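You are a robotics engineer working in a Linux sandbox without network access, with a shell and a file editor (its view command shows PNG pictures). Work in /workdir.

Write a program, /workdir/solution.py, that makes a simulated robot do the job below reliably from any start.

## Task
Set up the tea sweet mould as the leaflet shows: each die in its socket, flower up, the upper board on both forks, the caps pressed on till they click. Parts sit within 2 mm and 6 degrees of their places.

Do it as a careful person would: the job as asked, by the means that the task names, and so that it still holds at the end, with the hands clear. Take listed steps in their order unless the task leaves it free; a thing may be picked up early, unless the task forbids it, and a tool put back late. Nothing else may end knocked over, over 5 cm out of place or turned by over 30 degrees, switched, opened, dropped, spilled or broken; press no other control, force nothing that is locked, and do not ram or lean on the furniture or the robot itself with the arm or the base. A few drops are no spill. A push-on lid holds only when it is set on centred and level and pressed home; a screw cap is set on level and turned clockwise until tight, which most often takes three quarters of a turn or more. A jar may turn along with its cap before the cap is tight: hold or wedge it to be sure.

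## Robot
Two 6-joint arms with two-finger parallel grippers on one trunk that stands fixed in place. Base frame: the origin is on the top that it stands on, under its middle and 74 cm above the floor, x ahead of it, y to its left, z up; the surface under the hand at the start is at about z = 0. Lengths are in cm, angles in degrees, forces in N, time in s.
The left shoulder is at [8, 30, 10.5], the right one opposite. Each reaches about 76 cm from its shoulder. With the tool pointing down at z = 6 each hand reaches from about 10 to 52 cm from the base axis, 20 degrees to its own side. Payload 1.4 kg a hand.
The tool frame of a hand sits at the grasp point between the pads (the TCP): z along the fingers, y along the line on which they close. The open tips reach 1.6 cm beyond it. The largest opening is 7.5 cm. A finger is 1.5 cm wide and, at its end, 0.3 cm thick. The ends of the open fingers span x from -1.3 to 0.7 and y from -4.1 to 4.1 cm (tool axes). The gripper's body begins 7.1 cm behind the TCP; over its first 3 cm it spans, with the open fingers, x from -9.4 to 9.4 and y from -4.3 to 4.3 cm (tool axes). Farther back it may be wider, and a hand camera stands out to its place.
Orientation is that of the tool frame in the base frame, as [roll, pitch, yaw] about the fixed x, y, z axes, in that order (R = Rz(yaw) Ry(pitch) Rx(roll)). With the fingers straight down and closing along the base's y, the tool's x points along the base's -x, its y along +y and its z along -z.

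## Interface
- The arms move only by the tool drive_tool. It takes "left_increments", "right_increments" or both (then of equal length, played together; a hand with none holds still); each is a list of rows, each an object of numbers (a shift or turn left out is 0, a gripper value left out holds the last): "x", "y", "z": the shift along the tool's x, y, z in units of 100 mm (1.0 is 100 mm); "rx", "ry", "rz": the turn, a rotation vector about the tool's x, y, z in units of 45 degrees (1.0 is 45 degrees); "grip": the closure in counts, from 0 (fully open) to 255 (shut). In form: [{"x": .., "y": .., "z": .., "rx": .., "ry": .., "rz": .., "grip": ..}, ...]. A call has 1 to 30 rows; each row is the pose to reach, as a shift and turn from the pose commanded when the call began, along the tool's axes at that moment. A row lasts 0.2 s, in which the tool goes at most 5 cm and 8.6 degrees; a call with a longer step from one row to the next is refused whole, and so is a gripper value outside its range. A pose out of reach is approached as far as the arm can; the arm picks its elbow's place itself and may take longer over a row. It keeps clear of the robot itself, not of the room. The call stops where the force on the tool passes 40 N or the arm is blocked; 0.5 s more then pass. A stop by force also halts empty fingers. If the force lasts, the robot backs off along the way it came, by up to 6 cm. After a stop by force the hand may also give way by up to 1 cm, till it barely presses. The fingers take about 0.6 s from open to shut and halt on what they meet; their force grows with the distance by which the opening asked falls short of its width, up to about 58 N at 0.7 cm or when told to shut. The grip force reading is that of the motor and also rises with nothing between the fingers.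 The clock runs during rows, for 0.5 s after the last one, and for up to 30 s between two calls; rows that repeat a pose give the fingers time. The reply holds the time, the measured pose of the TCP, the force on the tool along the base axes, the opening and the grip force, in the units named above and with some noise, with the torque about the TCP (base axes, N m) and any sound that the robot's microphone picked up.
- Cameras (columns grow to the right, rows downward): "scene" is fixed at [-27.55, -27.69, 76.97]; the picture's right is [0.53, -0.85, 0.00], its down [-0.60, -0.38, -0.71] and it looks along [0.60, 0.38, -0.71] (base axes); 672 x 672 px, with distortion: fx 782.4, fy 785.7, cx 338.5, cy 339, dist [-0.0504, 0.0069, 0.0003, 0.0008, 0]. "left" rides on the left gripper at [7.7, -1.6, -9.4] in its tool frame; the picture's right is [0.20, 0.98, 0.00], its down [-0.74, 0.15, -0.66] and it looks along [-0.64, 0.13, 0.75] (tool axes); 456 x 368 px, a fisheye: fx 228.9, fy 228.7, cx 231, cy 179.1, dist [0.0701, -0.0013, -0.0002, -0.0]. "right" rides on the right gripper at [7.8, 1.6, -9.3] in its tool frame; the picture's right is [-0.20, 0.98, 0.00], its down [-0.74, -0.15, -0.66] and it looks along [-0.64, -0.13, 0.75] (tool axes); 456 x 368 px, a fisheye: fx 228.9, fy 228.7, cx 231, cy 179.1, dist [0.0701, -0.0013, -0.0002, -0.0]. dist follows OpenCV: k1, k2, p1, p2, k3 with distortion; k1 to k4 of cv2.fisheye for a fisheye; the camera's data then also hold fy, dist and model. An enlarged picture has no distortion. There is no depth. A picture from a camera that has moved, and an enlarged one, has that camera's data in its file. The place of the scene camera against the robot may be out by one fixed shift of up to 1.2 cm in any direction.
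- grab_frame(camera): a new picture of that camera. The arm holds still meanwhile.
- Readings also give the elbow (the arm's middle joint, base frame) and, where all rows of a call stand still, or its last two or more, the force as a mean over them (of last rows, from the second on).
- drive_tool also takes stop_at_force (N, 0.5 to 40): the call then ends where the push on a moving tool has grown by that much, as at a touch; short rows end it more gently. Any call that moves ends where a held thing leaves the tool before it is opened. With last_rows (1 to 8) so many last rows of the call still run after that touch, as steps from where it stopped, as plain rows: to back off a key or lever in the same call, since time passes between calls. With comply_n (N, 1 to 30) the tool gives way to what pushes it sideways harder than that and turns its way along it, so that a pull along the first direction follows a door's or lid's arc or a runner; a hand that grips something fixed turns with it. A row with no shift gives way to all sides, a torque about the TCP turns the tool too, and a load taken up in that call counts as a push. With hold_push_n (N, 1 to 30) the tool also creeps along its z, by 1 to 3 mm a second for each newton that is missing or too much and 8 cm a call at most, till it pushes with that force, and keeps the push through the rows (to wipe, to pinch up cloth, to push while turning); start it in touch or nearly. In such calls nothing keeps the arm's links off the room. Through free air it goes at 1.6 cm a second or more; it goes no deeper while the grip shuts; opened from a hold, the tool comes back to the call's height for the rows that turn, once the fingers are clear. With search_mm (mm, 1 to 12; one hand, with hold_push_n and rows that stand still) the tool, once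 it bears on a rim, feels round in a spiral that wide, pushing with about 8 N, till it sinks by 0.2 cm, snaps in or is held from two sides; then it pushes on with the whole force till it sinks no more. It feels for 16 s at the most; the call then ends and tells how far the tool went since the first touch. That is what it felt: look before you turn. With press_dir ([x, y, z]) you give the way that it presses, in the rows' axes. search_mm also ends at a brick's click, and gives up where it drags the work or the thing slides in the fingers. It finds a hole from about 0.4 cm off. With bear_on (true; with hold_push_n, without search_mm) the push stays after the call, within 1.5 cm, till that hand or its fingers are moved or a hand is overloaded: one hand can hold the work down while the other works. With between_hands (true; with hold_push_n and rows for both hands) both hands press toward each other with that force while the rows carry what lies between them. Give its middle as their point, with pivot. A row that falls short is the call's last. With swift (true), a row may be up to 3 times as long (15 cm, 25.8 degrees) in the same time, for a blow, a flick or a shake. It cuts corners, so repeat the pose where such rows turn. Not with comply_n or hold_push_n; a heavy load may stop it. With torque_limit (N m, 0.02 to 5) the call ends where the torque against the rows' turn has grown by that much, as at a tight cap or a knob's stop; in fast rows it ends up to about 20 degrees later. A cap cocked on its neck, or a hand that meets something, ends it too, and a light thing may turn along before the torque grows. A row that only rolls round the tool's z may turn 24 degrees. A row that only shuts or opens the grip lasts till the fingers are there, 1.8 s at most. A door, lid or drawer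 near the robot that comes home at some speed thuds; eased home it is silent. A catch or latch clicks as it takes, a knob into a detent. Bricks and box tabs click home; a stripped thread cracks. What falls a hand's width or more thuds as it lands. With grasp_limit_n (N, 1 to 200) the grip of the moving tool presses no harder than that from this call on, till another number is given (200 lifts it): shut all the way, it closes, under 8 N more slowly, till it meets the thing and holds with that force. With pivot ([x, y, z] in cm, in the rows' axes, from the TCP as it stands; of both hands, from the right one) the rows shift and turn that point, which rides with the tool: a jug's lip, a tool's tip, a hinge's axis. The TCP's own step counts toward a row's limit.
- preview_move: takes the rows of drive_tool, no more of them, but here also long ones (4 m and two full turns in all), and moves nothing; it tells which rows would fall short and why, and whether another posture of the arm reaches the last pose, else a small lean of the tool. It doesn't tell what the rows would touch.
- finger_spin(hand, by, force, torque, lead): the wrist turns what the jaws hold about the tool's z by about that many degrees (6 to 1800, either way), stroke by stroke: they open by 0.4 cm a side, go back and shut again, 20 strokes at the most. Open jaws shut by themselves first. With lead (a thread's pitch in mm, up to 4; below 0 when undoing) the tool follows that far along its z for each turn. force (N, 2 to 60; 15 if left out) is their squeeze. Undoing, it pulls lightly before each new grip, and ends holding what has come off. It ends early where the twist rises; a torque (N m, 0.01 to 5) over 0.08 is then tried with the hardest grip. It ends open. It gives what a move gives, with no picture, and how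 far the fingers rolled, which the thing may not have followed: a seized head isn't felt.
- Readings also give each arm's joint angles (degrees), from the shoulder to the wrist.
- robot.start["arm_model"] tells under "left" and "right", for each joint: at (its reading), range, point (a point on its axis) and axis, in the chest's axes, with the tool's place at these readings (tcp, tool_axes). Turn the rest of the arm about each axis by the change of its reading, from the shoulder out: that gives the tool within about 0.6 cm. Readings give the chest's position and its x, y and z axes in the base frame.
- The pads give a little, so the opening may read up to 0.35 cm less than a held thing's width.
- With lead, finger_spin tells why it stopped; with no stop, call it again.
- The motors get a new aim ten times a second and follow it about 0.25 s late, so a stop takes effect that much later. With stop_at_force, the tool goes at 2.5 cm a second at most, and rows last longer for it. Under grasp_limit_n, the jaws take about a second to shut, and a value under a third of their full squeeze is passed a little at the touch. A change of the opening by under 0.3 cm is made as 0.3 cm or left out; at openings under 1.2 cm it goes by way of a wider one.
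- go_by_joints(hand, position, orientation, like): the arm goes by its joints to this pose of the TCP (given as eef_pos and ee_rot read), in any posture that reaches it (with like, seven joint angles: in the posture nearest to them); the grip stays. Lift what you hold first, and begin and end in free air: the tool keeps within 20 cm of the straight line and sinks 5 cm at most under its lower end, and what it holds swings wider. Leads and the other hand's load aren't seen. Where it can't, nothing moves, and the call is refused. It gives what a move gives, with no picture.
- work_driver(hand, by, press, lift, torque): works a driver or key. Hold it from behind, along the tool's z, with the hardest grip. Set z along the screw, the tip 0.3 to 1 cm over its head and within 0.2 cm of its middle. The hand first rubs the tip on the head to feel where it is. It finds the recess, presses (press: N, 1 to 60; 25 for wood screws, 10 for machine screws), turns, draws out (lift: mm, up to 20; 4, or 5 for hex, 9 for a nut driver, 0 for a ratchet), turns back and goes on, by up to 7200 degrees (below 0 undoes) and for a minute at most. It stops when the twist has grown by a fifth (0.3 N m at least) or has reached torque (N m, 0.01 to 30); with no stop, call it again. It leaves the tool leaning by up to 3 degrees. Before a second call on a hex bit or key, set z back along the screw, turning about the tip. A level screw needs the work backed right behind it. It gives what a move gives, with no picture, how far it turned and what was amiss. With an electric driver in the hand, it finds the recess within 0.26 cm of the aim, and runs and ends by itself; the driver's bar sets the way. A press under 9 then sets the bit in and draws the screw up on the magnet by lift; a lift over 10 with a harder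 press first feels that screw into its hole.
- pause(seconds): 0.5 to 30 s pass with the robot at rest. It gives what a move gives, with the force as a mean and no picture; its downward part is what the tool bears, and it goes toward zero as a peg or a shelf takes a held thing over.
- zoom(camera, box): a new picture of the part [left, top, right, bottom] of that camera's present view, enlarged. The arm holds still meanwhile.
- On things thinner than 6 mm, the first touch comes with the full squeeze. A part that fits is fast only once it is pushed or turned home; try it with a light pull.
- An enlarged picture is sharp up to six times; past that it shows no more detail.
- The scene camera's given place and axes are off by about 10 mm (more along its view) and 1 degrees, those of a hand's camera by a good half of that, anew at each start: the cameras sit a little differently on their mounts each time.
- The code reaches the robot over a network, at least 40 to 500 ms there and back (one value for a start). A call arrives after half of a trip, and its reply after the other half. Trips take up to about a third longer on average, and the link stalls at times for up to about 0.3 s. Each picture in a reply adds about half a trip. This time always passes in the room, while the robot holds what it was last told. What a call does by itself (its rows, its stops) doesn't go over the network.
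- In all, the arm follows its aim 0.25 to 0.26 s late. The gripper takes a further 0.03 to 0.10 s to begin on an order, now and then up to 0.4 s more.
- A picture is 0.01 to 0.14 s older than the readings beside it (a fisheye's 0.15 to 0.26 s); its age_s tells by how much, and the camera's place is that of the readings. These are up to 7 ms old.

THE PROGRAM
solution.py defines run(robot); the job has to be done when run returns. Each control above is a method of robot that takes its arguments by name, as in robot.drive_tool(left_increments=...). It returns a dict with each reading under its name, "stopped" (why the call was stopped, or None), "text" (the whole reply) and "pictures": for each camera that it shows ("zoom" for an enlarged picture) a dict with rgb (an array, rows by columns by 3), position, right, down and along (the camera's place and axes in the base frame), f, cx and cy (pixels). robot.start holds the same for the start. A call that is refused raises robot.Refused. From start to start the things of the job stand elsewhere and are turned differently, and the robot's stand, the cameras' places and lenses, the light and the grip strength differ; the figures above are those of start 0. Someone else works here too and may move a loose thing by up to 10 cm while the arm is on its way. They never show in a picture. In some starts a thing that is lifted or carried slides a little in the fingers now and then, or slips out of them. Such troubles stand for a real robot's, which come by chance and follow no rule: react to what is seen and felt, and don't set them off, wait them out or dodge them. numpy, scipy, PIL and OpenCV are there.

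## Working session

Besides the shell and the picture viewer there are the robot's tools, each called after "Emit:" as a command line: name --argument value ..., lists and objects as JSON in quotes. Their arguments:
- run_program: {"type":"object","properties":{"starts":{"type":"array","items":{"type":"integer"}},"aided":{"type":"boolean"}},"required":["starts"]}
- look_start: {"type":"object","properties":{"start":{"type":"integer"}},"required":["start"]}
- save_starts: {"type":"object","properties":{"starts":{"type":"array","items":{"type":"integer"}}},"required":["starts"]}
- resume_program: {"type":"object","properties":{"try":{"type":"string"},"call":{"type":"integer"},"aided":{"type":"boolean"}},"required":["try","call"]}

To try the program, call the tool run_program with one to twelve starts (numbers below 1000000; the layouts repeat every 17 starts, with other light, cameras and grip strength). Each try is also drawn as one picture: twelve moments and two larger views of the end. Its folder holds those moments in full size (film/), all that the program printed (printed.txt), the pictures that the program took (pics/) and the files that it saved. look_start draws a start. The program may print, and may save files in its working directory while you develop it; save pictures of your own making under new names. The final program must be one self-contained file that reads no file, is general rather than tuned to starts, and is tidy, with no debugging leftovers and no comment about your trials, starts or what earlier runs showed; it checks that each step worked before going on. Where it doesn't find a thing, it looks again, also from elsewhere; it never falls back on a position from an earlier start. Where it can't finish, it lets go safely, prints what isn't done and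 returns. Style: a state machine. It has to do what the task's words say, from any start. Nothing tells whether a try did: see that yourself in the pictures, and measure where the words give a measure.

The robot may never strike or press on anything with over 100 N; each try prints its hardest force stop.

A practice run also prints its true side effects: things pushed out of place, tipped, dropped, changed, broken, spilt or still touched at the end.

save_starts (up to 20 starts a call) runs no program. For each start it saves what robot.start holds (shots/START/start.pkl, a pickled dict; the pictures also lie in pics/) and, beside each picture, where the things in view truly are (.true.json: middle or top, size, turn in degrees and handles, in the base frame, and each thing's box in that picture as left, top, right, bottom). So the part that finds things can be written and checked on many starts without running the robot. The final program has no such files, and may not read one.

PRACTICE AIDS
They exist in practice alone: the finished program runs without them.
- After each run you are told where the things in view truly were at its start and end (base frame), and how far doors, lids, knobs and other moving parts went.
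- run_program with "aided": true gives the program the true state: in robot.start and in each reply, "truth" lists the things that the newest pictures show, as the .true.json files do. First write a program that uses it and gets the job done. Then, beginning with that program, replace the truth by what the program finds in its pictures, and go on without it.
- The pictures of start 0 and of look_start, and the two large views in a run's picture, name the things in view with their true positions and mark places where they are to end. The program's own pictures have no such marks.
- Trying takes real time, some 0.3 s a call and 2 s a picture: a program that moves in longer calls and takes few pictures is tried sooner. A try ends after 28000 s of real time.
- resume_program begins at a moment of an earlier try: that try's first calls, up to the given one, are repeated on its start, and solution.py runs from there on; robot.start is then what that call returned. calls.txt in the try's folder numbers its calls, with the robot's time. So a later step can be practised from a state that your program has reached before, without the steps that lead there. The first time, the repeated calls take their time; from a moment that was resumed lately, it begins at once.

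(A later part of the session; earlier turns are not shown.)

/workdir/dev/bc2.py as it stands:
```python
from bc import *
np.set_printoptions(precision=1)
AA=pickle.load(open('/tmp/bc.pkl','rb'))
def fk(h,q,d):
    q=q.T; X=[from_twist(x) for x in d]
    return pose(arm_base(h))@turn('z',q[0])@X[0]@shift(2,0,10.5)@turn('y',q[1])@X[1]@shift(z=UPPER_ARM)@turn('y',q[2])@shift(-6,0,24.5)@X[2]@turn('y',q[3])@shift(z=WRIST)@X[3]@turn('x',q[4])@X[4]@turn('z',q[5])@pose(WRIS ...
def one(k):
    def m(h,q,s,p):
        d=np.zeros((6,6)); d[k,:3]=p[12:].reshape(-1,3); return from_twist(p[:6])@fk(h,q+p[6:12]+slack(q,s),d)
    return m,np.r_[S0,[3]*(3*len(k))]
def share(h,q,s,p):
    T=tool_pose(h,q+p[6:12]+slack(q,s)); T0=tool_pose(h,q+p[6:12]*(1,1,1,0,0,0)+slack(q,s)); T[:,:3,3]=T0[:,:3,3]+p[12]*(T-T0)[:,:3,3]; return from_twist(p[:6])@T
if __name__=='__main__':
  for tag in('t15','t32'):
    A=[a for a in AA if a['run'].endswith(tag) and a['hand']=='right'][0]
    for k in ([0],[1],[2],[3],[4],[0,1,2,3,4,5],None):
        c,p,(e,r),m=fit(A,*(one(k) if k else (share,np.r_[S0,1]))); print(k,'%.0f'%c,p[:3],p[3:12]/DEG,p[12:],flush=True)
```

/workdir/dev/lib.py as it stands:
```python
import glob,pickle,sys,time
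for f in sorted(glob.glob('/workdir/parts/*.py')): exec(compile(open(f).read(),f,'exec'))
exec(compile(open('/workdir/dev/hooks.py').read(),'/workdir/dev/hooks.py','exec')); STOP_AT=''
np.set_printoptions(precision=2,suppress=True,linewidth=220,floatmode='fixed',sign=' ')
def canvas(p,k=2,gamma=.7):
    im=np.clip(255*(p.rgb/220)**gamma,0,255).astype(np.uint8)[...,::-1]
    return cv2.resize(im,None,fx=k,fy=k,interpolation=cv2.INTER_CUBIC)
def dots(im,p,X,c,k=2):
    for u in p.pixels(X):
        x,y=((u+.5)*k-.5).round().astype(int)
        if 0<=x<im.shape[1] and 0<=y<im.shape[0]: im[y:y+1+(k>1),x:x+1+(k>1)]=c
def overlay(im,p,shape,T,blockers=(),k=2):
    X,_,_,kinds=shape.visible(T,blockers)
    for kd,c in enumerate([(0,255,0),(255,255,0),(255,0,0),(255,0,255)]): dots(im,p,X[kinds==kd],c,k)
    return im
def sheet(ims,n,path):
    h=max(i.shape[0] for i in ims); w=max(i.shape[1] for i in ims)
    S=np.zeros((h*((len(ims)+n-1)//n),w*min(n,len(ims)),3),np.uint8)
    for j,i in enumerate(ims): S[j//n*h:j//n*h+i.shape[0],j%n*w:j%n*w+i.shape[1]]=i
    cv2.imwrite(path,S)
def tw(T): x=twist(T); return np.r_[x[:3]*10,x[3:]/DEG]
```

```bash
cd /workdir && cat parts/e_world.py parts/f_plan.py
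```

```text
# ---------------------------------------------------------------- seeing

SURE_FIT, GOOD_FIT, BAD_FIT = 0.8, 0.55, 0.4
UNLIKELY = 4.5  # standard deviations
NEAR = 14
LEAST_AREA = {'white': 150, 'wood': 25, 'yellow': 2.0, 'red': 1.2}  # of a patch that may be a thing


def read_pose(reply, hand):
    return pose(reply[hand + '_eef_pos'], Rotation.from_euler('xyz', reply[hand + '_ee_rot'], True).as_matrix())


def level_doubt(T, shifts, degrees):
    """The doubt of a thing at T that may have slid and turned on a level surface."""
    return spread((shifts, shifts, 0.02), (0.1, 0.1, degrees), pose(rotation=T[:3, :3].T))


class Thing:
    def __init__(self, name, kind):
        self.name, self.kind, self.shape = name, kind, SHAPES[kind]
        self.known = False
        self.seat = None  # the place on the mould where it has been seen to sit
        self.clicked = False
        self.may_have_fallen = False
        self.failures = []  # the hands and joint readings at which work on it went wrong
        self.impasses = 0  # how often no move was found for it


class View:
    """A camera's whole picture."""

    def __init__(self, camera, data):
        self.camera, self.frame, self.picture = camera, camera + ' camera', Picture(data)
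        self.enlarged = []
        self.seen = set()


class World:
    """What the robot knows of itself and the things, and the looking that keeps it up to date."""

    def __init__(self, robot):
        self.robot = robot
        self.belief, self.random = Belief(), np.random.default_rng(0)
        self.leaflet, self.lower = Thing('leaflet', 'leaflet'), Thing('lower board', 'lower')
        self.upper = Thing('upper board', 'upper')
        self.things = [self.leaflet, self.lower, self.upper]
        self.things += [Thing(f'{kind} die', kind) for kind in DIES]
        self.things += [Thing(f'{kind} {number}', kind) for kind in ('fork', 'cap') for number in (1, 2)]
        self.gap = {}
        self.puzzles = []  # spots where something showed that couldn't be told
        cameras = {name: Picture(data).pose for name, data in robot.start['pictures'].items()}
        self.belief.set('scene camera', cameras['scene'], spread((0.9, 0.9, 1.3), 0.9))
        for hand in HANDS:
            tool = read_pose(robot.start, hand)
            self.belief.add_arm(hand, solve_joints(hand, tool))
            self.belief.set(hand + ' camera', inv(tool) @ cameras[hand], spread(0.7, 0.4), hand)
        self.read(robot.start)

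    def read(self, reply):
        for hand in HANDS:
            self.belief.move(hand, solve_joints(hand, read_pose(reply, hand)))
            self.gap[hand] = reply[hand + '_finger_gap']

    def pose(self, thing):
        return self.belief.pose(thing.name)

    def travelled(self, thing, T):
        """How far the thing is, at most, from where it would be at T."""
        return norm(apply(self.pose(thing) - T, thing.shape.skin)).max()

    def holder(self, thing):
        parent = self.belief.parent.get(thing.name)
        return parent if thing.known and parent in HANDS else None

    def loose(self):
        return [thing for thing in self.things if thing.known and not thing.seat and not self.holder(thing)]

    def robot_bodies(self, postures):
        """The robot's bodies with their poses. Of the arms, only those count whose joint readings are given."""
        bodies = [(MAST, np.eye(4))] + [(ARM_FOOT, pose(arm_base(hand))) for hand in HANDS]
        for hand, q in postures.items():
            links = self.belief.links(hand, q)
            bodies += [*zip(LINKS, links), (gripper_body(round(self.gap[hand], 1)), links[-1])]
        return bodies

    def parts(self, thing):
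        """The things that are seated on this one."""
        return [part for part in self.things if part.seat and thing is self.lower]

    def look_of(self, thing):
        parts = [(part.shape, self.belief.pose(part.name, thing.name)) for part in self.parts(thing)]
        return Assembly(thing.shape, parts) if parts else thing.shape

    def blockers(self, frame=None, skip=None, hands=HANDS):
        """The solids of the robot and of the things, in a frame."""
        back = inv(self.belief.pose(frame))
        margin = 1.0 if frame == 'scene camera' else 0.1
        solids = [solid for body, T in self.robot_bodies({hand: self.belief.readings[hand] for hand in hands})
                  for solid in place_solids(body.solids, back @ T, margin)]
        others = [thing for thing in self.things if thing not in (skip, *self.parts(skip))]
        return solids + self._solids(frame, others, -0.03)

    def _solids(self, frame, things, margin):
        return [solid for thing in things if thing.known and (self.lower.known or not thing.seat)
                for solid in place_solids(thing.shape.solids, self.belief.pose(thing.name, frame), margin)]

    def grab(self, camera):
        return View(camera, self.robot.grab_frame(camera=camera)['pictures'][camera])

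    def enlarge(self, view, points):
        """A list with an enlarged picture of these points of the camera's frame; empty if they are out of view."""
        pixels, size = view.picture.pixels(points), view.picture.size
        pixels = pixels[view.picture.shows(pixels, -10)]
        if not len(pixels):
            return []
        half = np.clip(0.6 * np.ptp(pixels, axis=0).max() + 6, size[0] / 12, size[1] / 2)
        middle = np.clip((pixels.min(0) + pixels.max(0)) / 2, half, size - half)
        reply = self.robot.zoom(camera=view.camera, box=[int(v) for v in np.r_[middle - half, middle + half]])
        return [Picture(reply['pictures']['zoom'], view.picture.table_colour)]

    def see_fingers(self, hand):
        """Finds where the hand's camera sits, from the fingers in its picture."""
        view, shape = self.grab(hand), fingers_shape(self.gap[hand])
        guess = self.belief.pose(hand, view.frame)
        pictures = [view.picture] + self.enlarge(view, apply(guess, shape.edges[:, 0]))
        fit = Fit(shape, pictures, guess, self.belief.doubt(hand, view.frame)).search(0.25).refine()
        note('fingers', hand, fit=fit)  # dev
        if fit.quality > GOOD_FIT:
            self.belief.measure(hand, view.frame, fit, spread(0.02, 1.0))
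        return fit.quality > GOOD_FIT

    def track(self, thing, view, closely=False):
        """Corrects the belief by what the view shows of a known thing.

        Gives True if it is seen, False if it should show but doesn't, and None if the view can't tell.
        """
        name, shape, belief = thing.name, self.look_of(thing), self.belief
        guess, doubt = belief.pose(name, view.frame), belief.doubt(name, view.frame)
        blockers = self.blockers(view.frame, thing)
        alike = [other for other in self.things if other is not thing and other.shape.colour == shape.colour]
        backdrop = self._solids(view.frame, alike, 0.05)
        points = shape.visible(guess, blockers)[0]
        if view.picture.shows(view.picture.pixels(points)).sum() * shape.spacing < 1.8 * shape.radius:
            return None
        pictures = (self.enlarge(view, points) if closely else view.enlarged) + [view.picture]

        setting = blockers, backdrop, 0.0 if shape.colour == 'yellow' else 0.5
        fit = first = Fit(shape, pictures, guess, doubt + spread(0.05, 6 / shape.radius), *setting)
        if np.trace(doubt[:3, :3]) + np.trace(doubt[3:, 3:]) * shape.radius ** 2 / 3 > 0.35 ** 2:
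            fit.search(0.4)
        fit.refine()
        if fit.quality < 0.7 or belief.surprise(name, view.frame, fit) > UNLIKELY:
            if not closely and not view.enlarged:
                return self.track(thing, view, closely=True)
            note('  first', name, view.camera, fit=fit)  # dev
            for shifts, swing in ((0.5, 0.05), (0.4, 0.4), (0.8, 0.7)):
                wider = Fit(shape, pictures, guess, first.doubt + self._stirred(thing, shifts, swing), *setting)
                if wider.search(0.4).refine().quality > fit.quality - 0.01:
                    fit = wider
                    if fit.quality > SURE_FIT:
                        break
            if fit.quality > GOOD_FIT and belief.surprise(name, view.frame, fit) > UNLIKELY:
                note('  MOVED', name, belief.surprise(name, view.frame, fit))  # dev
                belief.loosen(name, self._stirred(thing, 0.8, 0.7))
        note('track', name, view.camera, belief.surprise(name, view.frame, fit), fit=fit)  # dev
        if fit.quality < GOOD_FIT:
            plain = fit.sharpness * shape.radius > 18 and fit.expected > 3 * shape.radius
            return False if plain and fit.quality < BAD_FIT else None
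        belief.measure(name, view.frame, fit, spread(0.5, 3) * (thing is self.leaflet))
        view.seen.add(thing)
        return True

    def _stirred(self, thing, shifts, swing):
        """The doubt of a thing that may have shifted by so much, and turned so that its ends swung by so much."""
        degrees = swing / thing.shape.radius / DEG
        if self.belief.parent[thing.name]:
            return spread(shifts, degrees + 5 * swing, pose(thing.shape.middle))
        return level_doubt(self.pose(thing), shifts, degrees)

    def on_table(self, points, margin=0.0):
        """Which of the points are over the table, at the back of which the leaflet stands."""
        x, y, _ = apply(inv(levelled(self.pose(self.leaflet))), points).T
        return (abs(x) < 65 - margin) & (abs(y + 28) < 39 - margin)

    def table_grid(self):
        """Points all over the part of the table that is in reach."""
        points = np.mgrid[0:76:4, -72:73:4, 1:2].reshape(3, -1).T.astype(float)
        points = points[np.hypot(points[:, 0] - 6, abs(points[:, 1]) - 30) < 68]
        return points[self.on_table(points, 4)] if self.leaflet.known else points

    def unseen(self, view, points):
        """Those of the points that the view doesn't show well."""
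        seen = apply(inv(self.belief.pose(view.frame)), points)
        shown = view.picture.shows(view.picture.pixels(seen), 20) & (norm(seen) < view.picture.focal[0] / 5.5)
        return points[~shown | hidden(seen, np.zeros(3), self.blockers(view.frame))]

    def scan(self, view, near=None):
        """Checks the loose things that the view shows, and looks in it for the others; if asked, near a spot only."""
        for thing in sorted(self.loose(), key=lambda thing: thing is not self.lower):
            if thing in view.seen or near is not None and (
                    thing is self.leaflet or norm(apply(self.pose(thing), thing.shape.skin) - near).min() > NEAR):
                continue
            if self.track(thing, view) is False and thing is not self.leaflet:
                note('  GONE', thing.name)  # dev
                thing.known = False
        for colour in LEAST_AREA:
            if (colour == 'white') == self.leaflet.known:
                continue
            tried = np.zeros(view.picture.size[::-1], bool)
            for _ in range(12):
                sought = [thing for thing in self.things if thing.shape.colour == colour
                          and not (thing in view.seen or thing.seat or self.holder(thing))]
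                pixels = self._strange_patch(view, colour, tried, near) if sought else None
                if pixels is None:
                    break
                if not self._identify(view, sought, pixels):
                    tried[pixels[:, 1], pixels[:, 0]] = True

    def _strange_patch(self, view, colour, tried, near):
        """The pixels of the largest patch of a colour that no known thing accounts for."""
        picture, camera = view.picture, self.belief.pose(view.frame)
        mask = cv2.morphologyEx((picture.maps[colour] > 0.5).astype(np.uint8), cv2.MORPH_CLOSE, np.ones((3, 3)))
        pixels = np.argwhere(mask & ~tried)[:, ::-1]
        rays = picture.rays(pixels)
        distance = camera[2, 3] / np.maximum(-rays @ camera[2, :3], 0.2)
        points = rays * distance[:, None]
        x, y, _ = apply(camera, points).T
        keep = picture.shows(pixels) & (x > -8) & (np.hypot(x - 6, abs(y) - 30) < (110 if colour == 'white' else 78))
        if self.leaflet.known:
            keep &= self.on_table(apply(camera, points), -5)
        if near is not None:
            keep &= np.hypot(x - near[0], y - near[1]) < NEAR
        same = [thing for thing in self.things if thing.shape.colour in (colour, 'white', 'red')]
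        bodies = self.robot_bodies(self.belief.readings) if colour == 'white' else []
        if colour == 'yellow' and self.lower.known:
            bodies.append((BRASS_AND_LABEL, self.pose(self.lower)))
        solids = self._solids(view.frame, same, 0.5)
        solids += [solid for body, T in bodies for solid in place_solids(body.solids, inv(camera) @ T, 0.5)]
        keep[keep] = ~hidden(points[keep], np.zeros(3), solids)
        area = np.zeros(mask.shape)
        area[pixels[keep, 1], pixels[keep, 0]] = (distance[keep] / picture.focal[0]) ** 2
        mask = cv2.morphologyEx((area > 0).astype(np.uint8), cv2.MORPH_OPEN, np.ones((5, 5)))
        labels = cv2.connectedComponents(mask)[1]
        areas = np.bincount(labels.ravel(), (area * mask).ravel())
        return np.argwhere(labels == areas.argmax())[:, ::-1] if areas.max() > LEAST_AREA[colour] else None

    def _identify(self, view, sought, pixels):
        """Tries each kind of thing of its colour on a patch, and takes in the one that fits if it is sought."""
        camera, colour, random = self.belief.pose(view.frame), sought[0].shape.colour, self.random
        small = colour in ('yellow', 'red')
        seeds = random.choice(pixels, 200 if small else 900)
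        rays = view.picture.rays(seeds + random.normal(size=seeds.shape) * 0.25 * pixels.std(0)) @ camera[:3, :3].T
        rays /= np.maximum(-rays[:, 2:], 0.1)
        spots = camera[:3, 3] + rays * (camera[2, 3] - 2)
        pictures = [view.picture]
        if colour != 'white':
            pictures = self.enlarge(view, apply(inv(camera), spots + 1.5 * unit(random.normal(size=spots.shape))))
            pictures += [] if small and pictures else [view.picture]
        blockers = self.blockers(view.frame)
        backdrop = self._solids(view.frame, [thing for thing in self.things if thing.shape.colour == colour], 0.05)
        fallen = {thing.kind for thing in sought if thing.may_have_fallen and not thing.known}
        kinds = {thing.kind: self.look_of(thing) for thing in self.things if thing.shape.colour == colour}
        levels = self._levels(camera[:3, 3], np.median(rays, 0))
        upright = [(kind, np.eye(4)) for kind in kinds]
        otherwise = [(kind, shift(z=level) @ rest) for kind in kinds if kind in fallen
                     for level in levels for rest in SHAPES[kind].rests[0 if level else 1:]]
        results = []
        for ways in (upright, otherwise):
            for kind, rest in ways:
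                shape = kinds[kind]
                for T in rough_poses(shape, rest, pictures[-1], camera, rays):
                    self.belief.set('candidate', T, level_doubt(T, 0.2 + shape.radius / 15, 30 / shape.radius + 1))
                    guess = self.belief.pose('candidate', view.frame)
                    height_doubt = T[2, :3] @ self.belief.doubt('candidate', view.frame)[:3, :3] @ T[2, :3]
                    sight = np.r_[inv(guess)[:3, 3] / camera[2, 3], 0, 0, 0]
                    doubt = self.belief.doubt('candidate') + spread(0.1, 1.0) + height_doubt * np.outer(sight, sight)
                    fit = Fit(shape, pictures, guess, doubt, blockers, backdrop, 0.4 * (colour == 'wood'))
                    fit.search(2 * shape.spacing, 500).refine()
                    results.append((fit.quality + 0.2 * fit.paint - 0.08 * (rest[2, 2] < 0.9), fit, kind, T))
            if not results:
                return False
            score, fit, kind, T = max(results, key=lambda result: result[0])
            if fit.quality > SURE_FIT + 0.05:
                break
        rival = max((result[0] for result in results if result[2] != kind), default=0)
        note('identify', kind, view.camera, 'rival', rival, T[:3, 3], yaw_of(T) / DEG, tilt_of(T) / DEG, fit=fit)  # dev
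        found = camera @ fit.pose
        distances = {thing: norm(self.pose(thing)[:2, 3] - found[:2, 3]) if thing.known else 3
                     for thing in sought if thing.kind == kind and (fit.quality > SURE_FIT or not thing.known)}
        if fit.quality < GOOD_FIT + 0.1 * small or score < rival + 0.05 or fit.expected < 2.2 * fit.shape.radius \
                or min(distances.values(), default=NEAR) >= NEAR:
            self.puzzles.append(np.median(spots, 0))
            return False
        thing = min(distances, key=distances.get)
        T = pose(np.r_[found[:2, 3], T[2, 3]]) @ turn('z', yaw_of(found @ inv(T))) @ pose(rotation=T[:3, :3])
        self.belief.set(thing.name, T, level_doubt(T, 5, 20) + (spread(0.5, 3) if thing is self.leaflet else 0))
        self.belief.measure(thing.name, view.frame, fit)
        thing.known = True
        view.seen.add(thing)
        return True

    def _levels(self, eye, ray):
        """The heights of the surfaces that a thing seen along a ray may lie on. The ray falls by 1."""
        levels = [0.0]
        for board in self.things:
            if board.known and board.shape.colour == 'wood' and not self.holder(board):
                T = self.pose(board)
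                top = T[2, 3] + board.shape.height
                spot = apply(inv(T), eye + ray * (eye[2] - top - 1.3))
                if (abs(spot[:2]) < board.shape.outline.max(0) + 1.5).all():
                    levels += [top, SOCKET_FLOOR] if board is self.lower else [top]
        return levels


# ---------------------------------------------------------------- planning

HOVER = 4.5  # the hand comes down on a thing, and leaves it, over this height
ROOMY = 2.2  # clearance that is enough on the way


def box_distance(points, half, rounding):
    x, y, z = np.moveaxis(abs(points) - half + (rounding, rounding, 0), -1, 0)
    side = np.hypot(np.maximum(x, 0), np.maximum(y, 0)) + np.minimum(np.maximum(x, y), 0) - rounding
    return np.hypot(np.maximum(side, 0), np.maximum(z, 0)) + np.minimum(np.maximum(side, z), 0)


def finger_balls():
    """Balls (x, y, z, radius) that stand for the shut fingers but their very ends, with a margin."""
    levels, *sides = np.array(FINGER_ROOM).T
    balls = []
    for z in (1.0, 0.3, -0.5, -1.5, -2.6, -3.7, -5.2):
        x0, x1, _, thick = (np.interp(z, levels, side) for side in sides)
        for x in np.linspace(x0 + thick / 2, x1 - thick / 2, math.ceil((x1 - x0) / (0.5 + thick * 0.7)) + 1):
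            balls += [(x, y, z, thick / 2 + 0.07 * (1 - z)) for y in (-thick / 2, thick / 2)]
    return np.array(balls)


FINGER_BALLS = finger_balls()
HAND_BALLS = np.array([(x, y, -7.8, 2.2) for x in (-8, -4.5, -1) for y in (-2.8, 0, 2.8)]
                      + [(-4.4, 0, z, 3.9) for z in (-11, -14.5, -18)]
                      + [(1.5, 0, -12, 2.0), (4.5, -0.5, -11.5, 2.4), (8.1, -1.6, -10.7, 2.4)])  # the left hand's
LINK_BALLS = (np.array([(0, 0, 15, 5.0), (0, 0, 21, 5.5), (0, 0, 27, 6.0)]),
              np.array([(-6, 0, z, 5.2) for z in (2, 8, 14, 19, 24.5)]),
              np.array([(-6.2, 0, 7.2, 5.0), (-3.5, 0, 2, 5.0)]))


def joint_room(hand, q):
    """The least angle that is left to a joint's limit, or to the stretched arm; below 0 if out of reach."""
    low, high = joint_limits(hand)
    low[2] = 30 * DEG
    low[0], high[0] = max(low[0], -135 * DEG), min(high[0], 135 * DEG)
    return np.nan_to_num(np.minimum(q - low, high - q).min(-1), nan=-1)


def box_set_distance(points, boxes):
    """From each point to the nearest of the boxes, up to 11."""
    result = np.full(points.shape[:-1], 11.0)
    x, y, z = np.moveaxis(points, -1, 0).astype(np.float32)
    for T, half, rounding in boxes:
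        reach = abs(T[:3, :3]) @ half + 11
        near = (z < T[2, 3] + reach[2]) & (abs(x - T[0, 3]) < reach[0]) & (abs(y - T[1, 3]) < reach[1])
        result[near] = np.minimum(result[near], box_distance(apply(inv(T), points[near]), half, rounding))
    return result


def place_boxes(body, T, margin=0.0):
    return [(T @ frame, half + margin, rounding + margin) for frame, half, rounding in body.boxes]


class Space:
    """The room in which one arm moves, or in which it is to work on a thing while the other arm is parked."""

    def __init__(self, world, hand, work=None):
        self.belief, self.hand, self.gap, self.random = world.belief, hand, world.gap[hand], world.random
        self.failures = [q for side, q in work.failures if side == hand] if work else []
        self.caution = max(1 - 0.12 * work.impasses, 0.7) if work else 1  # scales the room left round the hand
        other = OTHER[hand]
        bodies = world.robot_bodies({other: parked(other) if work else self.belief.readings[other]})
        self.robot_boxes = [box for body, T in bodies for box in place_boxes(body, T)]
        if world.leaflet.known:
            self.boxes = place_boxes(BEHIND_LEAFLET, levelled(world.pose(world.leaflet)))
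        else:
            self.boxes = place_boxes(LEAFLET_ROOM, np.eye(4))
        self.load = np.zeros((0, 4))
        for thing in world.things:
            if thing is work or not thing.known:
                continue
            if world.holder(thing) == hand:
                self.load = np.pad(apply(self.belief.pose(thing.name, hand), thing.shape.skin), ((0, 0), (0, 1)))
            else:
                doubt = math.sqrt(self.belief.doubt(thing.name, hand).diagonal()[:3].max())
                margin = 0 if work else np.clip(1.5 * doubt - 0.8, 0, 3)
                self.boxes += place_boxes(thing.shape, world.pose(thing), margin)

    def _clearances(self, q, gaps):
        """For each row of joint readings, how clear the arm and its load are of the things, and of the robot."""
        links = self.belief.links(self.hand, q)
        balls = np.vstack([FINGER_BALLS, HAND_BALLS * (1, SIDE[self.hand], 1, self.caution), self.load])
        points = apply(links[-1], balls[:, :3])
        opening = links[-1][:, :3, 1] * np.reshape(gaps, (-1, 1)) / 2
        points[:, :len(FINGER_BALLS)] += np.sign(FINGER_BALLS[:, 1:2]) * opening[:, None]
        frame, half, _ = LINKS[0].boxes[0]
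        upper_arm = (box_distance(apply(inv(links[0] @ frame), points), half, 1.5) - balls[:, 3]).min(1)
        points = np.hstack([points] + [apply(T, link[:, :3]) for T, link in zip(links, LINK_BALLS)])
        radii = np.vstack([balls, *LINK_BALLS])[:, 3]
        return ((np.minimum(box_set_distance(points, self.boxes), points[..., 2]) - radii).min(1),
                np.minimum((box_set_distance(points, self.robot_boxes) - radii).min(1), upper_arm))

    def clearance(self, q):
        return np.minimum(*self._clearances(q, self.gap))

    def effort(self, tools, gaps, lifts, lenient=False):
        """How awkward each tool pose is to reach, along with the poses shifted from it by the lifts."""
        stages = [self.belief.joints(self.hand, pose(lift) @ tools) for lift in [np.zeros(3), *lifts]]
        room = np.min([joint_room(self.hand, q) for q in stages], 0)
        tilt = np.arccos(np.clip(-tools[:, 2, 2], -1, 1))
        good = (room > (0 if lenient else 4 * DEG)) & (tilt < 65 * DEG) & (abs(tools[:, 2, 1]) < 0.55)
        clear = np.full((2, len(tools)), 11.0)
        for q in (stages[0], stages[-1]):
            for chunk in np.array_split(np.flatnonzero(good), good.sum() // 2000 + 1):
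                clear[:, chunk] = np.minimum(clear[:, chunk], self._clearances(q[chunk], gaps[chunk]))
            good &= clear.min(0) > (-0.15 if lenient else 0.15)
        cost = (tilt / (30 * DEG)) ** 2 + 8 * abs(tools[:, 2, 1]) + 3 * ramp(room, 18 * DEG, 4 * DEG) ** 2 \
            + 4 * ramp(clear[0], 0.75, 0.15) ** 2 + 5 * ramp(clear[1], 3.0, 0.5) \
            + 0.1 * stages[0][:, 5] ** 2 + ramp(stages[0][:, 2], 80 * DEG, 30 * DEG)
        for q in self.failures:
            cost += 3 * ramp(norm(stages[0] - q), 45 * DEG, 10 * DEG)
        return np.where(good, cost, np.inf)

    def route(self, goal):
        """Joint readings to pass on the way to the goal, or None."""
        ends = np.array([self.belief.readings[self.hand], goal])
        scale = np.array([40, 40, 35, 25, 18, 10])  # roughly how far each joint moves the hand
        snug = np.minimum(self.clearance(ends), ROOMY) - 0.15
        care = 1.0

        def free(q):
            needed = (snug + 0.1 * care ** 2 * norm((q[:, None] - ends) * scale)).min(1)
            return self.clearance(q) > np.minimum(needed, care * ROOMY)

        def passable(a, b):
            return free(np.linspace(a, b, int(norm((b - a) * scale) / 0.7) + 2)).all()

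        if passable(*ends):
            return ends
        random = self.random
        for count, care in ((300, 1.0), (900, 1.0), (900, 0.6)):
            share = np.clip(random.uniform(-0.5, 1.5, (count, 3)), 0, 1)[:, [0, 1, 1, 1, 2, 2]]
            share[::2] = share[::2, :1]
            detours = (random.normal(size=(count, 6)) - (0, 1, 0.5, 0, 0, 0)) * random.uniform(1, 4, (count, 1)) ** 2
            nodes = ends[0] + share * (ends[1] - ends[0]) + detours / scale
            raised = random.uniform((-40, 35, 10, -10), (20, 130, 85, 10), (count // 10, 4)) * DEG
            nodes[:4 * len(raised), 1:5] = np.tile(raised, (4, 1))
            nodes = nodes[joint_room(self.hand, nodes) > 2 * DEG]
            nodes = np.vstack([ends, nodes[free(nodes)]])
            lengths = norm((nodes[:, None] - nodes) * scale) ** 1.1 + 3
            checked = {}
            for _ in range(count // 2):
                total, before = dijkstra(lengths, indices=1, return_predecessors=True)
                if np.isinf(total[0]):
                    break
                path = [0]
                while path[-1] != 1:
                    path.append(before[path[-1]])
                for a, b in zip(path, path[1:]):
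                    if (a, b) not in checked:
                        checked[a, b] = passable(nodes[a], nodes[b])
                    if not checked[a, b]:
                        lengths[a, b] = lengths[b, a] = np.inf
                        lengths[max(a, b)] += 0.5
                if all(checked[step] for step in zip(path, path[1:])):
                    return nodes[path]
        return None

    def viewpoints(self, points, solids, distance, slope):
        """Joint readings, the best first, at which the camera sees the points from about this distance and slope."""
        low, high = joint_limits(self.hand)
        target = points.mean(0)
        q = self.random.uniform(low, high, (40000, 6)) * (0.35, 0.7, 1, 1, 0.6, 0.95)
        q[:, 0] += math.atan2(*(target - arm_base(self.hand))[1::-1])
        q = q[(joint_room(self.hand, q) > 5 * DEG) & (abs(q[:, 1:4].sum(1) - 160 * DEG) < 50 * DEG)]
        cameras = self.belief.links(self.hand, q)[-1] @ self.belief.value[self.hand + ' camera']
        sight = target - cameras[:, :3, 3]
        aim = (cameras[:, :3, :3] @ unit((0, -0.4, 1)) * unit(sight)).sum(1)
        cost = 40 * (1 - aim) + abs(norm(sight) - distance) / 6 + 3 * abs(np.arcsin(-unit(sight)[:, 2]) - slope) \
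            + 0.3 * norm(q - self.belief.readings[self.hand])
        best = np.argsort(cost)[:250]
        best = best[(self.clearance(q[best]) > ROOMY + 1.5) & (aim[best] > 0.9)][:40]
        shown = np.array([1 - hidden(points, eye, solids).mean() for eye in cameras[best, :3, 3]])
        return q[best[np.argsort(cost[best] - 8 * shown)]]
```

```bash
cd /workdir && sed -n 1,177p parts/a_kin.py && grep -n "maps\|'red'" parts/c_vision.py && cat dev/hooks.py dev/ed.py build.sh
```

```text
"""Assembles the tea sweet mould: five dies, two forks, the upper board and two caps.

Lengths are in cm and angles in radians. A pose is a 4 x 4 matrix.
"""
import functools
import math

import cv2
import numpy as np
from scipy.sparse.csgraph import dijkstra
from scipy.spatial import ConvexHull
from scipy.spatial.transform import Rotation

DEG = math.pi / 180


# ---------------------------------------------------------------- poses

def pose(position=(0, 0, 0), rotation=None):
    T = np.eye(4)
    T[:3, 3] = position
    if rotation is not None:
        T[:3, :3] = rotation
    return T


def shift(x=0.0, y=0.0, z=0.0):
    return pose((x, y, z))


def turn(axis, angle):
    """A turn about the x, y or z axis."""
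    i, j = {'x': (1, 2), 'y': (2, 0), 'z': (0, 1)}[axis]
    T = np.zeros(np.shape(angle) + (4, 4)) + np.eye(4)
    T[..., i, i] = T[..., j, j] = np.cos(angle)
    T[..., j, i] = np.sin(angle)
    T[..., i, j] = -T[..., j, i]
    return T


def flat_pose(x, y, yaw, z=0.0):
    return shift(x, y, z) @ turn('z', yaw)


def inv(T):
    return np.linalg.inv(T)


def apply(T, points):
    """The points as moved by a pose, or by each of a stack of poses."""
    origin = T[:3, 3] if T.ndim == 2 else T[:, None, :3, 3]
    return np.asarray(points, float) @ T[..., :3, :3].swapaxes(-1, -2) + origin


def rotvec(R):
    return Rotation.from_matrix(R[..., :3, :3]).as_rotvec()


def rotmat(vector):
    return cv2.Rodrigues(np.asarray(vector, float))[0]


def twist(T):
    """The shift and rotation vector of a pose."""
    return np.r_[T[:3, 3], rotvec(T)]


def from_twist(x):
    return pose(x[:3], rotmat(x[3:]))


def adjoint(T):
    """Takes a small twist from a frame's own axes to those of its parent."""
    R = T[:3, :3]
    return np.block([[R, np.cross(T[:3, 3], R.T).T], [np.zeros((3, 3)), R]])


def spread(shifts, degrees, frame=np.eye(4)):
    """The covariance of a twist with these standard deviations along and about the frame's axes."""
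    root = adjoint(frame) * np.r_[np.ones(3) * shifts, np.ones(3) * degrees * DEG]
    return root @ root.T


def blend(A, B, share):
    """The pose that lies this share of the way from A to B."""
    return A @ from_twist(twist(inv(A) @ B) * share)


def yaw_of(T):
    return math.atan2(T[1, 0] - T[0, 1], T[0, 0] + T[1, 1])


def levelled(T):
    return flat_pose(T[0, 3], T[1, 3], yaw_of(T))


def tilt_of(T):
    return math.acos(np.clip(T[2, 2], -1, 1))


def wrap(angle, period=2 * math.pi):
    return (angle + period / 2) % period - period / 2


def norm(vectors):
    return np.linalg.norm(vectors, axis=-1)


def unit(vectors):
    return np.asarray(vectors, float) / np.maximum(norm(vectors), 1e-12)[..., None]


def ramp(values, low, high):
    return np.clip((values - low) / (high - low), 0, 1)


# ---------------------------------------------------------------- kinematics

HANDS = ('left', 'right')
SIDE = {'left': 1, 'right': -1}
OTHER = {'left': 'right', 'right': 'left'}
SHOULDER = (2.0, 10.5)
UPPER_ARM = 26.4
FOREARM = (-6.0, 24.5)
WRIST = 7.4
WRIST_TO_TCP = np.array([4.39, 0.0, 16.63])


def arm_base(hand):
    return np.array([6.0, 30.0 * SIDE[hand], 0.0])


def joint_limits(hand):
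    swing = (-173, 148) if hand == 'left' else (-148, 173)
    return np.array([swing, (-88, 118), (2, 175), (-88, 88), (-88, 88), (-118, 118)]).T * DEG


def parked(hand):
    return np.array([60 * SIDE[hand], -22, 98, 80, 0, 0]) * DEG


def link_poses(hand, q):
    """Poses of the shoulder, elbow, forearm's end, wrist and tool at joint angles q."""
    q = np.asarray(q).T
    shoulder = pose(arm_base(hand)) @ turn('z', q[0]) @ shift(SHOULDER[0], 0, SHOULDER[1]) @ turn('y', q[1])
    elbow = shoulder @ shift(z=UPPER_ARM) @ turn('y', q[2])
    end = elbow @ shift(FOREARM[0], 0, FOREARM[1]) @ turn('y', q[3])
    wrist = end @ shift(z=WRIST) @ turn('x', q[4])
    return shoulder, elbow, end, wrist, wrist @ turn('z', q[5]) @ pose(WRIST_TO_TCP)


def tool_pose(hand, q):
    return link_poses(hand, q)[-1]


def joint_twists(hand, q):
    """The twist in the base frame that each joint makes, as columns."""
    shoulder, elbow, end, wrist, _ = link_poses(hand, q)
    frames = pose(arm_base(hand)), shoulder, elbow, end, wrist, wrist
    return np.array([adjoint(T)[:, axis] for T, axis in zip(frames, (5, 4, 4, 4, 3, 5))]).T


def solve_joints(hand, T):
    """Joint angles (elbow up, limits not checked) for tool poses; not a number beyond the arm's length."""
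    x, y, z = np.moveaxis(T[..., :3, 3] - T[..., :3, :3] @ WRIST_TO_TCP - arm_base(hand), -1, 0)
    swing = np.arctan2(y, x)
    R = turn('z', -swing) @ T
    pitch = np.arctan2(R[..., 0, 2], R[..., 2, 2]) % (2 * math.pi)
    out = np.hypot(x, y) - WRIST * np.sin(pitch) - SHOULDER[0]
    up = z - WRIST * np.cos(pitch) - SHOULDER[1]
    forearm = math.hypot(*FOREARM)
    cosine = (out * out + up * up - UPPER_ARM ** 2 - forearm ** 2) / (2 * UPPER_ARM * forearm)
    bend = np.arccos(np.where(abs(cosine) < 1, cosine, np.nan))
    lean = np.arctan2(out, up) - np.arctan2(forearm * np.sin(bend), UPPER_ARM + forearm * cosine)
    elbow = bend - math.atan2(*FOREARM)
    return np.stack([swing, lean, elbow, pitch - lean - elbow,
                     -np.arcsin(np.clip(R[..., 1, 2], -1, 1)), np.arctan2(R[..., 1, 0], R[..., 1, 1])], -1)
20:    """A picture with its lens, and maps of the parts' colours, judged against the table's."""
40:        self.maps = {
44:            'red': ramp(red - 1.2 * yellow, 0.45, 0.8) * ramp(light + red, -1.6, -1.0),
53:        return cv2.morphologyEx(self.maps[shape.colour], cv2.MORPH_CLOSE, np.ones((size, size)))
119:        colour, light = picture.silhouettes(self.shape, norm(self.guess[:3, 3])), picture.maps['light']
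170:        colour = sample(picture.maps[self.shape.colour], line)


# ---- development hooks
import pickle, time, traceback, os
DEV = dict(n=0, t=0.0, log=[], lines=[], fits=[], job=None, t0=time.time())
def tw(T): x = twist(T); return np.r_[x[:3] * 10, x[3:] / DEG]
def _fmt(a):
    if isinstance(a, np.ndarray): return '[' + ' '.join('%.1f' % v for v in a.ravel()) + ']'
    if isinstance(a, (float, np.floating)): return '%.2f' % a
    return str(a)
def note(*a, fit=None):
    s = '%d %.0fs ' % (DEV['n'], DEV['t']) + ' '.join(map(_fmt, a))
    if fit is not None:
        s += ' F%d q%.2f p%.2f e%.0f s%.0f ' % (len(DEV['fits']), fit.quality, fit.paint, fit.expected, fit.sharpness) + _fmt(tw(from_twist(fit.offset)))
        X, _, _, k = fit._edges()
        DEV['fits'].append([(p.call, p.pixels(X).astype(np.float32), k.astype(np.int8)) for p in fit.pictures])
        DEV.setdefault('refit', []).append(dict(line=s, kind=next((n for n, v in SHAPES.items() if v is fit.shape), None), parts=[(next(n for n, v in SHAPES.items() if v is a), b) for a, b in getattr(fit.shape, 'parts', [])[1:]], lenience=fit.lenience, guess=fit.guess, doubt=fit.doubt, pose=fit.pose, error=fit.error,
            blockers=[b.astype(np.float32) for b in fit.blockers], backdrop=[b.astype(np.float32) for b in fit.backdrop], calls=[p.call for p in fit.pictures], table=fit.pictures[0].table_colour))
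    if a[0] == 'STATE':
        w = DEV['job'].world
        DEV.setdefault('states', []).append((DEV['n'], a[1], {t.name: w.pose(t) for t in w.things if t.known}))
        if a[1] == STOP_AT: raise SystemExit
    DEV['lines'].append(s)
_init = Picture.__init__
def _pinit(self, data, *a): _init(self, data, *a); self.call = data.get('call')
Picture.__init__ = _pinit
class _Rec:
    def __init__(s, r): s.r = r; s.start = r.start; s.Refused = r.Refused; s.keep('start', {}, r.start)
    def keep(s, name, k, r):
        for c, p in r.get('pictures', {}).items(): p['call'] = '%03d_%s' % (DEV['n'], c)
        DEV['t'] = r.get('time', DEV['t'])
        DEV['log'].append((name, k, {**r, 'pictures': {c: {a: b for a, b in p.items() if a != 'rgb'} for c, p in r.get('pictures', {}).items()}}))
    def __getattr__(s, name):
        def f(**k):
            try: r = getattr(s.r, name)(**k)
            except s.Refused as e:
                DEV['n'] += 1; DEV['log'].append((name, k, str(e))); raise
            DEV['n'] += 1; s.keep(name, k, r)
            odd = {a: b for a, b in r.items() if not a.startswith(('left_', 'right_', 'chest', 'taken')) and 'joints allow' not in a and 'times; it' not in a and a not in ('text', 'time', 'pictures', 'truth') and b is not None}
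            if odd: note('REPLY', odd)
            return r
        return f
def run(robot):
    try:
        DEV['job'] = Job(_Rec(robot)); DEV['job'].run()
    except SystemExit: pass
    except Exception:
        note('CRASH', traceback.format_exc()); raise
    finally:
        note('END', 'cpu', time.process_time(), 'wall', time.time() - DEV['t0'])
        open('notes.txt', 'w').write('\n'.join(DEV['lines']) + '\n')
        pickle.dump({k: DEV.get(k) for k in ('log', 'fits', 'states', 'refit')}, open('log.pkl', 'wb'))
def sub(p,a,b):
    import glob
    p=glob.glob('/workdir/parts/'+p+'*')[0]; s=open(p).read(); assert s.count(a)>=1,('missing',a); open(p,'w').write(s.replace(a,b))
def between(p,a,b,new):
    import glob
    p=glob.glob('/workdir/parts/'+p+'*')[0]; s=open(p).read(); i=s.index(a); j=s.index(b,i+1) if b else len(s); open(p,'w').write(s[:i]+new+s[j:])
#!/bin/bash
# ./build.sh [stop-state] -> dev build with logging;  ./build.sh final -> clean build
cd /workdir
if [ "$1" = final ]; then cat parts/*.py | grep -v '# dev$' > solution.py
else (cat parts/*.py dev/hooks.py; echo "STOP_AT = '$1'") > solution.py; fi
python -c "import solution" && (python -m pyflakes solution.py 2>/dev/null; wc -l solution.py)
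```

```bash
cd /workdir/dev && cat rep.py; cat rl.py; cat bc3.py | head -70; ls /tmp/*.pkl; ls ../runs | tail -14; ls ../runs/018_start31 ../runs/018_start31/pics | head -20
```

```text
"""replay logged fits of static things through the belief"""
from lib import *
import re
class F:
    def __init__(s,r): s.pose=r['pose']; s.error=r['error']
    def miss(s,e): return twist(inv(e)@s.pose)
def replay(d,verbose=False,heal=0):
    L=pickle.load(open(d+'/log.pkl','rb')); st=L['log'][0][2]; b=Belief()
    cam={c:pose(p['position'],Rotation.from_matrix(np.array([p['right'],p['down'],p['along']]).T).as_matrix()) for c,p in st['pictures'].items()}
    b.set('scene camera', cam['scene'], spread((0.9, 0.9, 1.3), 0.9))
    for h in HANDS:
        t=read_pose(st,h); b.add_arm(h,solve_joints(h,t)); b.set(h+' camera',inv(t)@cam[h],spread(.55,.4),h)
    n=0; S=[]
    for r in L['refit']:
        m=re.match(r'(\d+) \S+ (fingers|identify lower|track lower board) (\w+) .* q([\d.]+)',r['line'])
        if not m or float(m[4])<.6: continue
        while n<int(m[1]):
            n+=1; rep=L['log'][n][2]
            if isinstance(rep,dict) and 'left_eef_pos' in rep:
                for h in HANDS: b.move(h,solve_joints(h,read_pose(rep,h)))
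        fr=m[3]+' camera'; f=F(r)
        if m[2]=='fingers': b.measure(m[3],fr,f,spread(.02,1)); continue
        if 'lower' not in b.value:
            T=b.pose(fr)@f.pose; T=flat_pose(*T[:2,3],yaw_of(T)); b.set('lower',T,level_doubt(T,5,20))
        s=b.surprise('lower',fr,f); S.append(s)
        if s>4.5:
            b.loosen('lower',level_doubt(b.pose('lower'),.8,2))
            if heal and m[3]!='scene': b.loosen(m[3]+' offsets',np.diag((heal*PLAY)**2))
        b.measure('lower',fr,f)
    print(d[-11:],'n>4.5: %d rms %.1f'%((np.array(S)>4.5).sum(),np.sqrt(np.mean(np.square(S)))),*(np.r_[b.value[h+' offsets'][3:]/DEG,b.value[h+' base'][:3,3]] for h in HANDS))
    if verbose: print(' '.join('%.0f'%s for s in S))
if __name__=='__main__':
    np.set_printoptions(precision=1)
    for d in sorted(glob.glob('/workdir/runs/015*')): replay(d,d.endswith('t15'))
    replay('/workdir/runs/015_start15',True,4)
import glob,pickle,cv2
def load(tag):
    d=sorted(glob.glob('/workdir/runs/*'+tag))[-1]; L=pickle.load(open(d+'/log.pkl','rb'))
    files=sorted(glob.glob(d+'/pics/*.png'),key=lambda f:int(f.split('/')[-1].split('_')[0]))[3:]
    calls=[n for n,(_,_,r) in enumerate(L['log']) if n and isinstance(r,dict) and r['pictures']]
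    L['file']=dict(zip(calls,files)); L['dir']=d
    return L
def data(L,n):
    (c,d),=L['log'][n][2]['pictures'].items(); return {**d,'rgb':cv2.imread(L['file'][n])[...,::-1].copy()}
from bc2 import *
import json
def truth(s): return json.load(open('/workdir/shots/%d/pics/000_scene.true.json'%(s%17)))['things']
def absolute(A,upto=1e9):
    s=int(A['run'].split('start')[1]); TH=truth(s); out=[]
    M=A['mount']@from_twist(fit(A,*H['H0'])[3])
    for o in A['obs']:
        name=o['key'][0].split()[0]
        if o['key'][1] or name in('cap','round') or o['n']>upto: continue
        R=tool_pose(A['hand'],o['q'])
        C=[flat_pose(*t['centre'][:2],t['yaw']*DEG)@S@inv(M@o['T']) for t in TH if name[:4] in t['name'] for S in SHAPES[name].symmetries]
        if not C: continue
        T=min(C,key=lambda T:norm(twist(inv(R)@T)*(1,1,1,20,20,20))); out.append((o,R,T))
    return out
if __name__=='__main__':
    A=[a for a in AA if a['run'].endswith('t15') and a['hand']=='right'][0]; last=0
    for o,R,T in absolute(A):
        if o['n']-last>6 or o['n']==last: print(o['n'],o['key'][0][:5],np.round(o['q']/DEG).astype(int),R[:3,3].round(),'dp',(T-R)[:3,3],'dr tool',rotvec(inv(R)@T)/DEG,'dq',(solve_joints('right',T)-o['q'])/DEG); last=o['n']
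/tmp/bc.pkl
/tmp/lag.pkl
016_start3
017_start3
018_start1
018_start15
018_start19
018_start24
018_start25
018_start27
018_start28
018_start31
018_start32
018_start33
018_start4
018_start5
../runs/018_start31:
calls.txt
film
film.png
log.pkl
notes.txt
pics
printed.txt
solution.py

../runs/018_start31/pics:
000_left.json
000_left.png
000_right.json
000_right.png
000_scene.json
000_scene.png
006_left.json
006_left.png
007_zoom.json
```

```bash
cd /workdir/dev && cat bc.py | head -50; cat bc2.py | head -40; cat lib.py | head -20
```

```text
"""batch calibration on logged fits"""
from lib import *
import re
from scipy.optimize import least_squares
def collect(d):
    L=pickle.load(open(d+'/log.pkl','rb')); st=L['log'][0][2]; lines=open(d+'/notes.txt').read().split('\n')
    cam={c:pose(p['position'],Rotation.from_matrix(np.array([p['right'],p['down'],p['along']]).T).as_matrix()) for c,p in st['pictures'].items()}
    Q={h:[] for h in HANDS}; S={h:[] for h in HANDS}
    for _,_,rep in L['log']:
        for h in HANDS:
            q=solve_joints(h,read_pose(rep,h)) if isinstance(rep,dict) and 'left_eef_pos' in rep else Q[h][-1]
            S[h].append(np.clip(S[h][-1]+(q-Q[h][-1])/(.15*DEG),-1,1) if Q[h] else np.zeros(6)); Q[h].append(q)
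    out={h:dict(mount=inv(read_pose(st,h))@cam[h],obs=[],home=Q[h][0],hand=h,run=d[-11:]) for h in HANDS}; epoch={}; off=set()
    for l in lines:
        m=re.match(r'(\d+) \S+ +(PLAN|MOVED|GONE) (\S+ \S+)',l)
        if m:
            if m[2]=='PLAN': cur=m[3]
            elif m[3]!='lower board' or state in('insert','press','release'): epoch[m[3]]=epoch.get(m[3],0)+1
        if 'STATE' in l: state=l.split()[-1]
        if 'WIGGLED' in l or 'SETBACK' in l: epoch['lower board']=epoch.get('lower board',0)+1
        if ' gap ' in l: off.add(cur)
        m=re.match(r'(\d+) \S+ (fingers|track \S+ \S+) (left|right) .*F(\d+) q([\d.]+)',l)
        if not m or float(m[5])<.7: continue
        r=L['refit'][int(m[4])]; h=m[3]; n=int(m[1]); name=m[2][6:]
        if m[2]=='fingers': out[h]['fingers']=(r['pose'],r['error']+spread(.02,1)); continue
        if name in off: continue
        out[h]['obs'].append(dict(n=n,q=Q[h][n],s=S[h][n],key=(name,epoch.get(name,0)),T=r['pose'],E=r['error']+spread(.03,.05),state=state))
    return list(out.values())
def tws(T): return np.c_[T[:,:3,3],rotvec(T)]
def fts(x): T=np.tile(np.eye(4),(len(x),1,1)); T[:,:3,3]=x[:,:3]; T[:,:3,:3]=Rotation.from_rotvec(x[:,3:]).as_matrix(); return T
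def fit(A,model,sig):
    O=A['obs']; keys=sorted({o['key'] for o in O}); idx=np.array([keys.index(o['key']) for o in O]); q=np.array([o['q'] for o in O]); s=np.array([o['s'] for o in O])
    T=np.array([o['T'] for o in O]); W=np.array([inv(np.linalg.cholesky(o['E'])) for o in O]); h=A['hand']; Wf=inv(np.linalg.cholesky(A['fingers'][1]))
    P=tool_pose(h,q)@A['mount']@T; x0=np.array([[*P[np.argmax(idx==k)][:2,3],yaw_of(P[np.argmax(idx==k)])] for k in range(len(keys))]); n=len(sig); ms=np.repeat((.7,.4*DEG),3)
    def res(x,raw=False):
        M=A['mount']@from_twist(x[n:n+6]*ms); o=(x0+x[n+6:].reshape(-1,3))[idx]; F=turn('z',o[:,2]); F[:,:2,3]=o[:,:2]
        e=tws(inv(F)@model(h,q,s,x[:n]*sig)@M@T); w=np.einsum('nij,nj->ni',W,e); r2=(w*w).sum(1,keepdims=True)
        if raw: return e,np.sqrt(r2[:,0])
        w=w*np.sqrt(12*np.log1p(r2/12)/r2)
        return np.r_[w.ravel(),Wf@twist(M@A['fingers'][0]),x[:n+6]]
    r=least_squares(res,np.zeros(n+6+3*len(keys)),max_nfev=25)
    return 2*r.cost,r.x[:n]*sig,res(r.x,True),r.x[n:n+6]*ms
def slack(q,s):
    d=np.zeros_like(q); d[:,0]=-BACKLASH*s[:,0]; d[:,1]=(.26+.41*np.sin(q[:,1]))*DEG; return d
S0=np.r_[2,2,2,.3*DEG,.3*DEG,.3*DEG,OFFSETS]
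H={'H0':(lambda h,q,s,p:from_twist(p[:6])@tool_pose(h,q+p[6:12]+slack(q,s)),S0),
 'pre':(lambda h,q,s,p:pose(rotation=rotmat(p[3:6]))@tool_pose(h,np.nan_to_num(solve_joints(h,pose(p[:3])@tool_pose(h,q)))+p[6:12]+slack(q,s)),S0),
 'tool':(lambda h,q,s,p:from_twist(p[:6])@tool_pose(h,q+p[6:12]+slack(q,s))@from_twist(p[12:]),np.r_[S0,2,2,2,3*DEG,3*DEG,3*DEG]),
 'wide':(lambda h,q,s,p:from_twist(p[:6])@tool_pose(h,q+p[6:12]+slack(q,s)),np.r_[2,2,2,[3*DEG]*9]),
 'gain':(lambda h,q,s,p:from_twist(p[:6])@tool_pose(h,q+p[6:12]+slack(q,s)+p[12:]*(q-q.mean(0))),np.r_[S0,[.02]*6]),
from bc import *
np.set_printoptions(precision=1)
AA=pickle.load(open('/tmp/bc.pkl','rb'))
def fk(h,q,d):
    q=q.T; X=[from_twist(x) for x in d]
    return pose(arm_base(h))@turn('z',q[0])@X[0]@shift(2,0,10.5)@turn('y',q[1])@X[1]@shift(z=UPPER_ARM)@turn('y',q[2])@shift(-6,0,24.5)@X[2]@turn('y',q[3])@shift(z=WRIST)@X[3]@turn('x',q[4])@X[4]@turn('z',q[5])@pose(WRIST_TO_TCP)@X[5]
def one(k):
    def m(h,q,s,p):
        d=np.zeros((6,6)); d[k,:3]=p[12:].reshape(-1,3); return from_twist(p[:6])@fk(h,q+p[6:12]+slack(q,s),d)
    return m,np.r_[S0,[3]*(3*len(k))]
def share(h,q,s,p):
    T=tool_pose(h,q+p[6:12]+slack(q,s)); T0=tool_pose(h,q+p[6:12]*(1,1,1,0,0,0)+slack(q,s)); T[:,:3,3]=T0[:,:3,3]+p[12]*(T-T0)[:,:3,3]; return from_twist(p[:6])@T
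if __name__=='__main__':
  for tag in('t15','t32'):
    A=[a for a in AA if a['run'].endswith(tag) and a['hand']=='right'][0]
    for k in ([0],[1],[2],[3],[4],[0,1,2,3,4,5],None):
        c,p,(e,r),m=fit(A,*(one(k) if k else (share,np.r_[S0,1]))); print(k,'%.0f'%c,p[:3],p[3:12]/DEG,p[12:],flush=True)
import glob,pickle,sys,time
for f in sorted(glob.glob('/workdir/parts/*.py')): exec(compile(open(f).read(),f,'exec'))
exec(compile(open('/workdir/dev/hooks.py').read(),'/workdir/dev/hooks.py','exec')); STOP_AT=''
np.set_printoptions(precision=2,suppress=True,linewidth=220,floatmode='fixed',sign=' ')
def canvas(p,k=2,gamma=.7):
    im=np.clip(255*(p.rgb/220)**gamma,0,255).astype(np.uint8)[...,::-1]
    return cv2.resize(im,None,fx=k,fy=k,interpolation=cv2.INTER_CUBIC)
def dots(im,p,X,c,k=2):
    for u in p.pixels(X):
        x,y=((u+.5)*k-.5).round().astype(int)
        if 0<=x<im.shape[1] and 0<=y<im.shape[0]: im[y:y+1+(k>1),x:x+1+(k>1)]=c
def overlay(im,p,shape,T,blockers=(),k=2):
    X,_,_,kinds=shape.visible(T,blockers)
    for kd,c in enumerate([(0,255,0),(255,255,0),(255,0,0),(255,0,255)]): dots(im,p,X[kinds==kd],c,k)
    return im
def sheet(ims,n,path):
    h=max(i.shape[0] for i in ims); w=max(i.shape[1] for i in ims)
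    S=np.zeros((h*((len(ims)+n-1)//n),w*min(n,len(ims)),3),np.uint8)
    for j,i in enumerate(ims): S[j//n*h:j//n*h+i.shape[0],j%n*w:j%n*w+i.shape[1]]=i
    cv2.imwrite(path,S)
```

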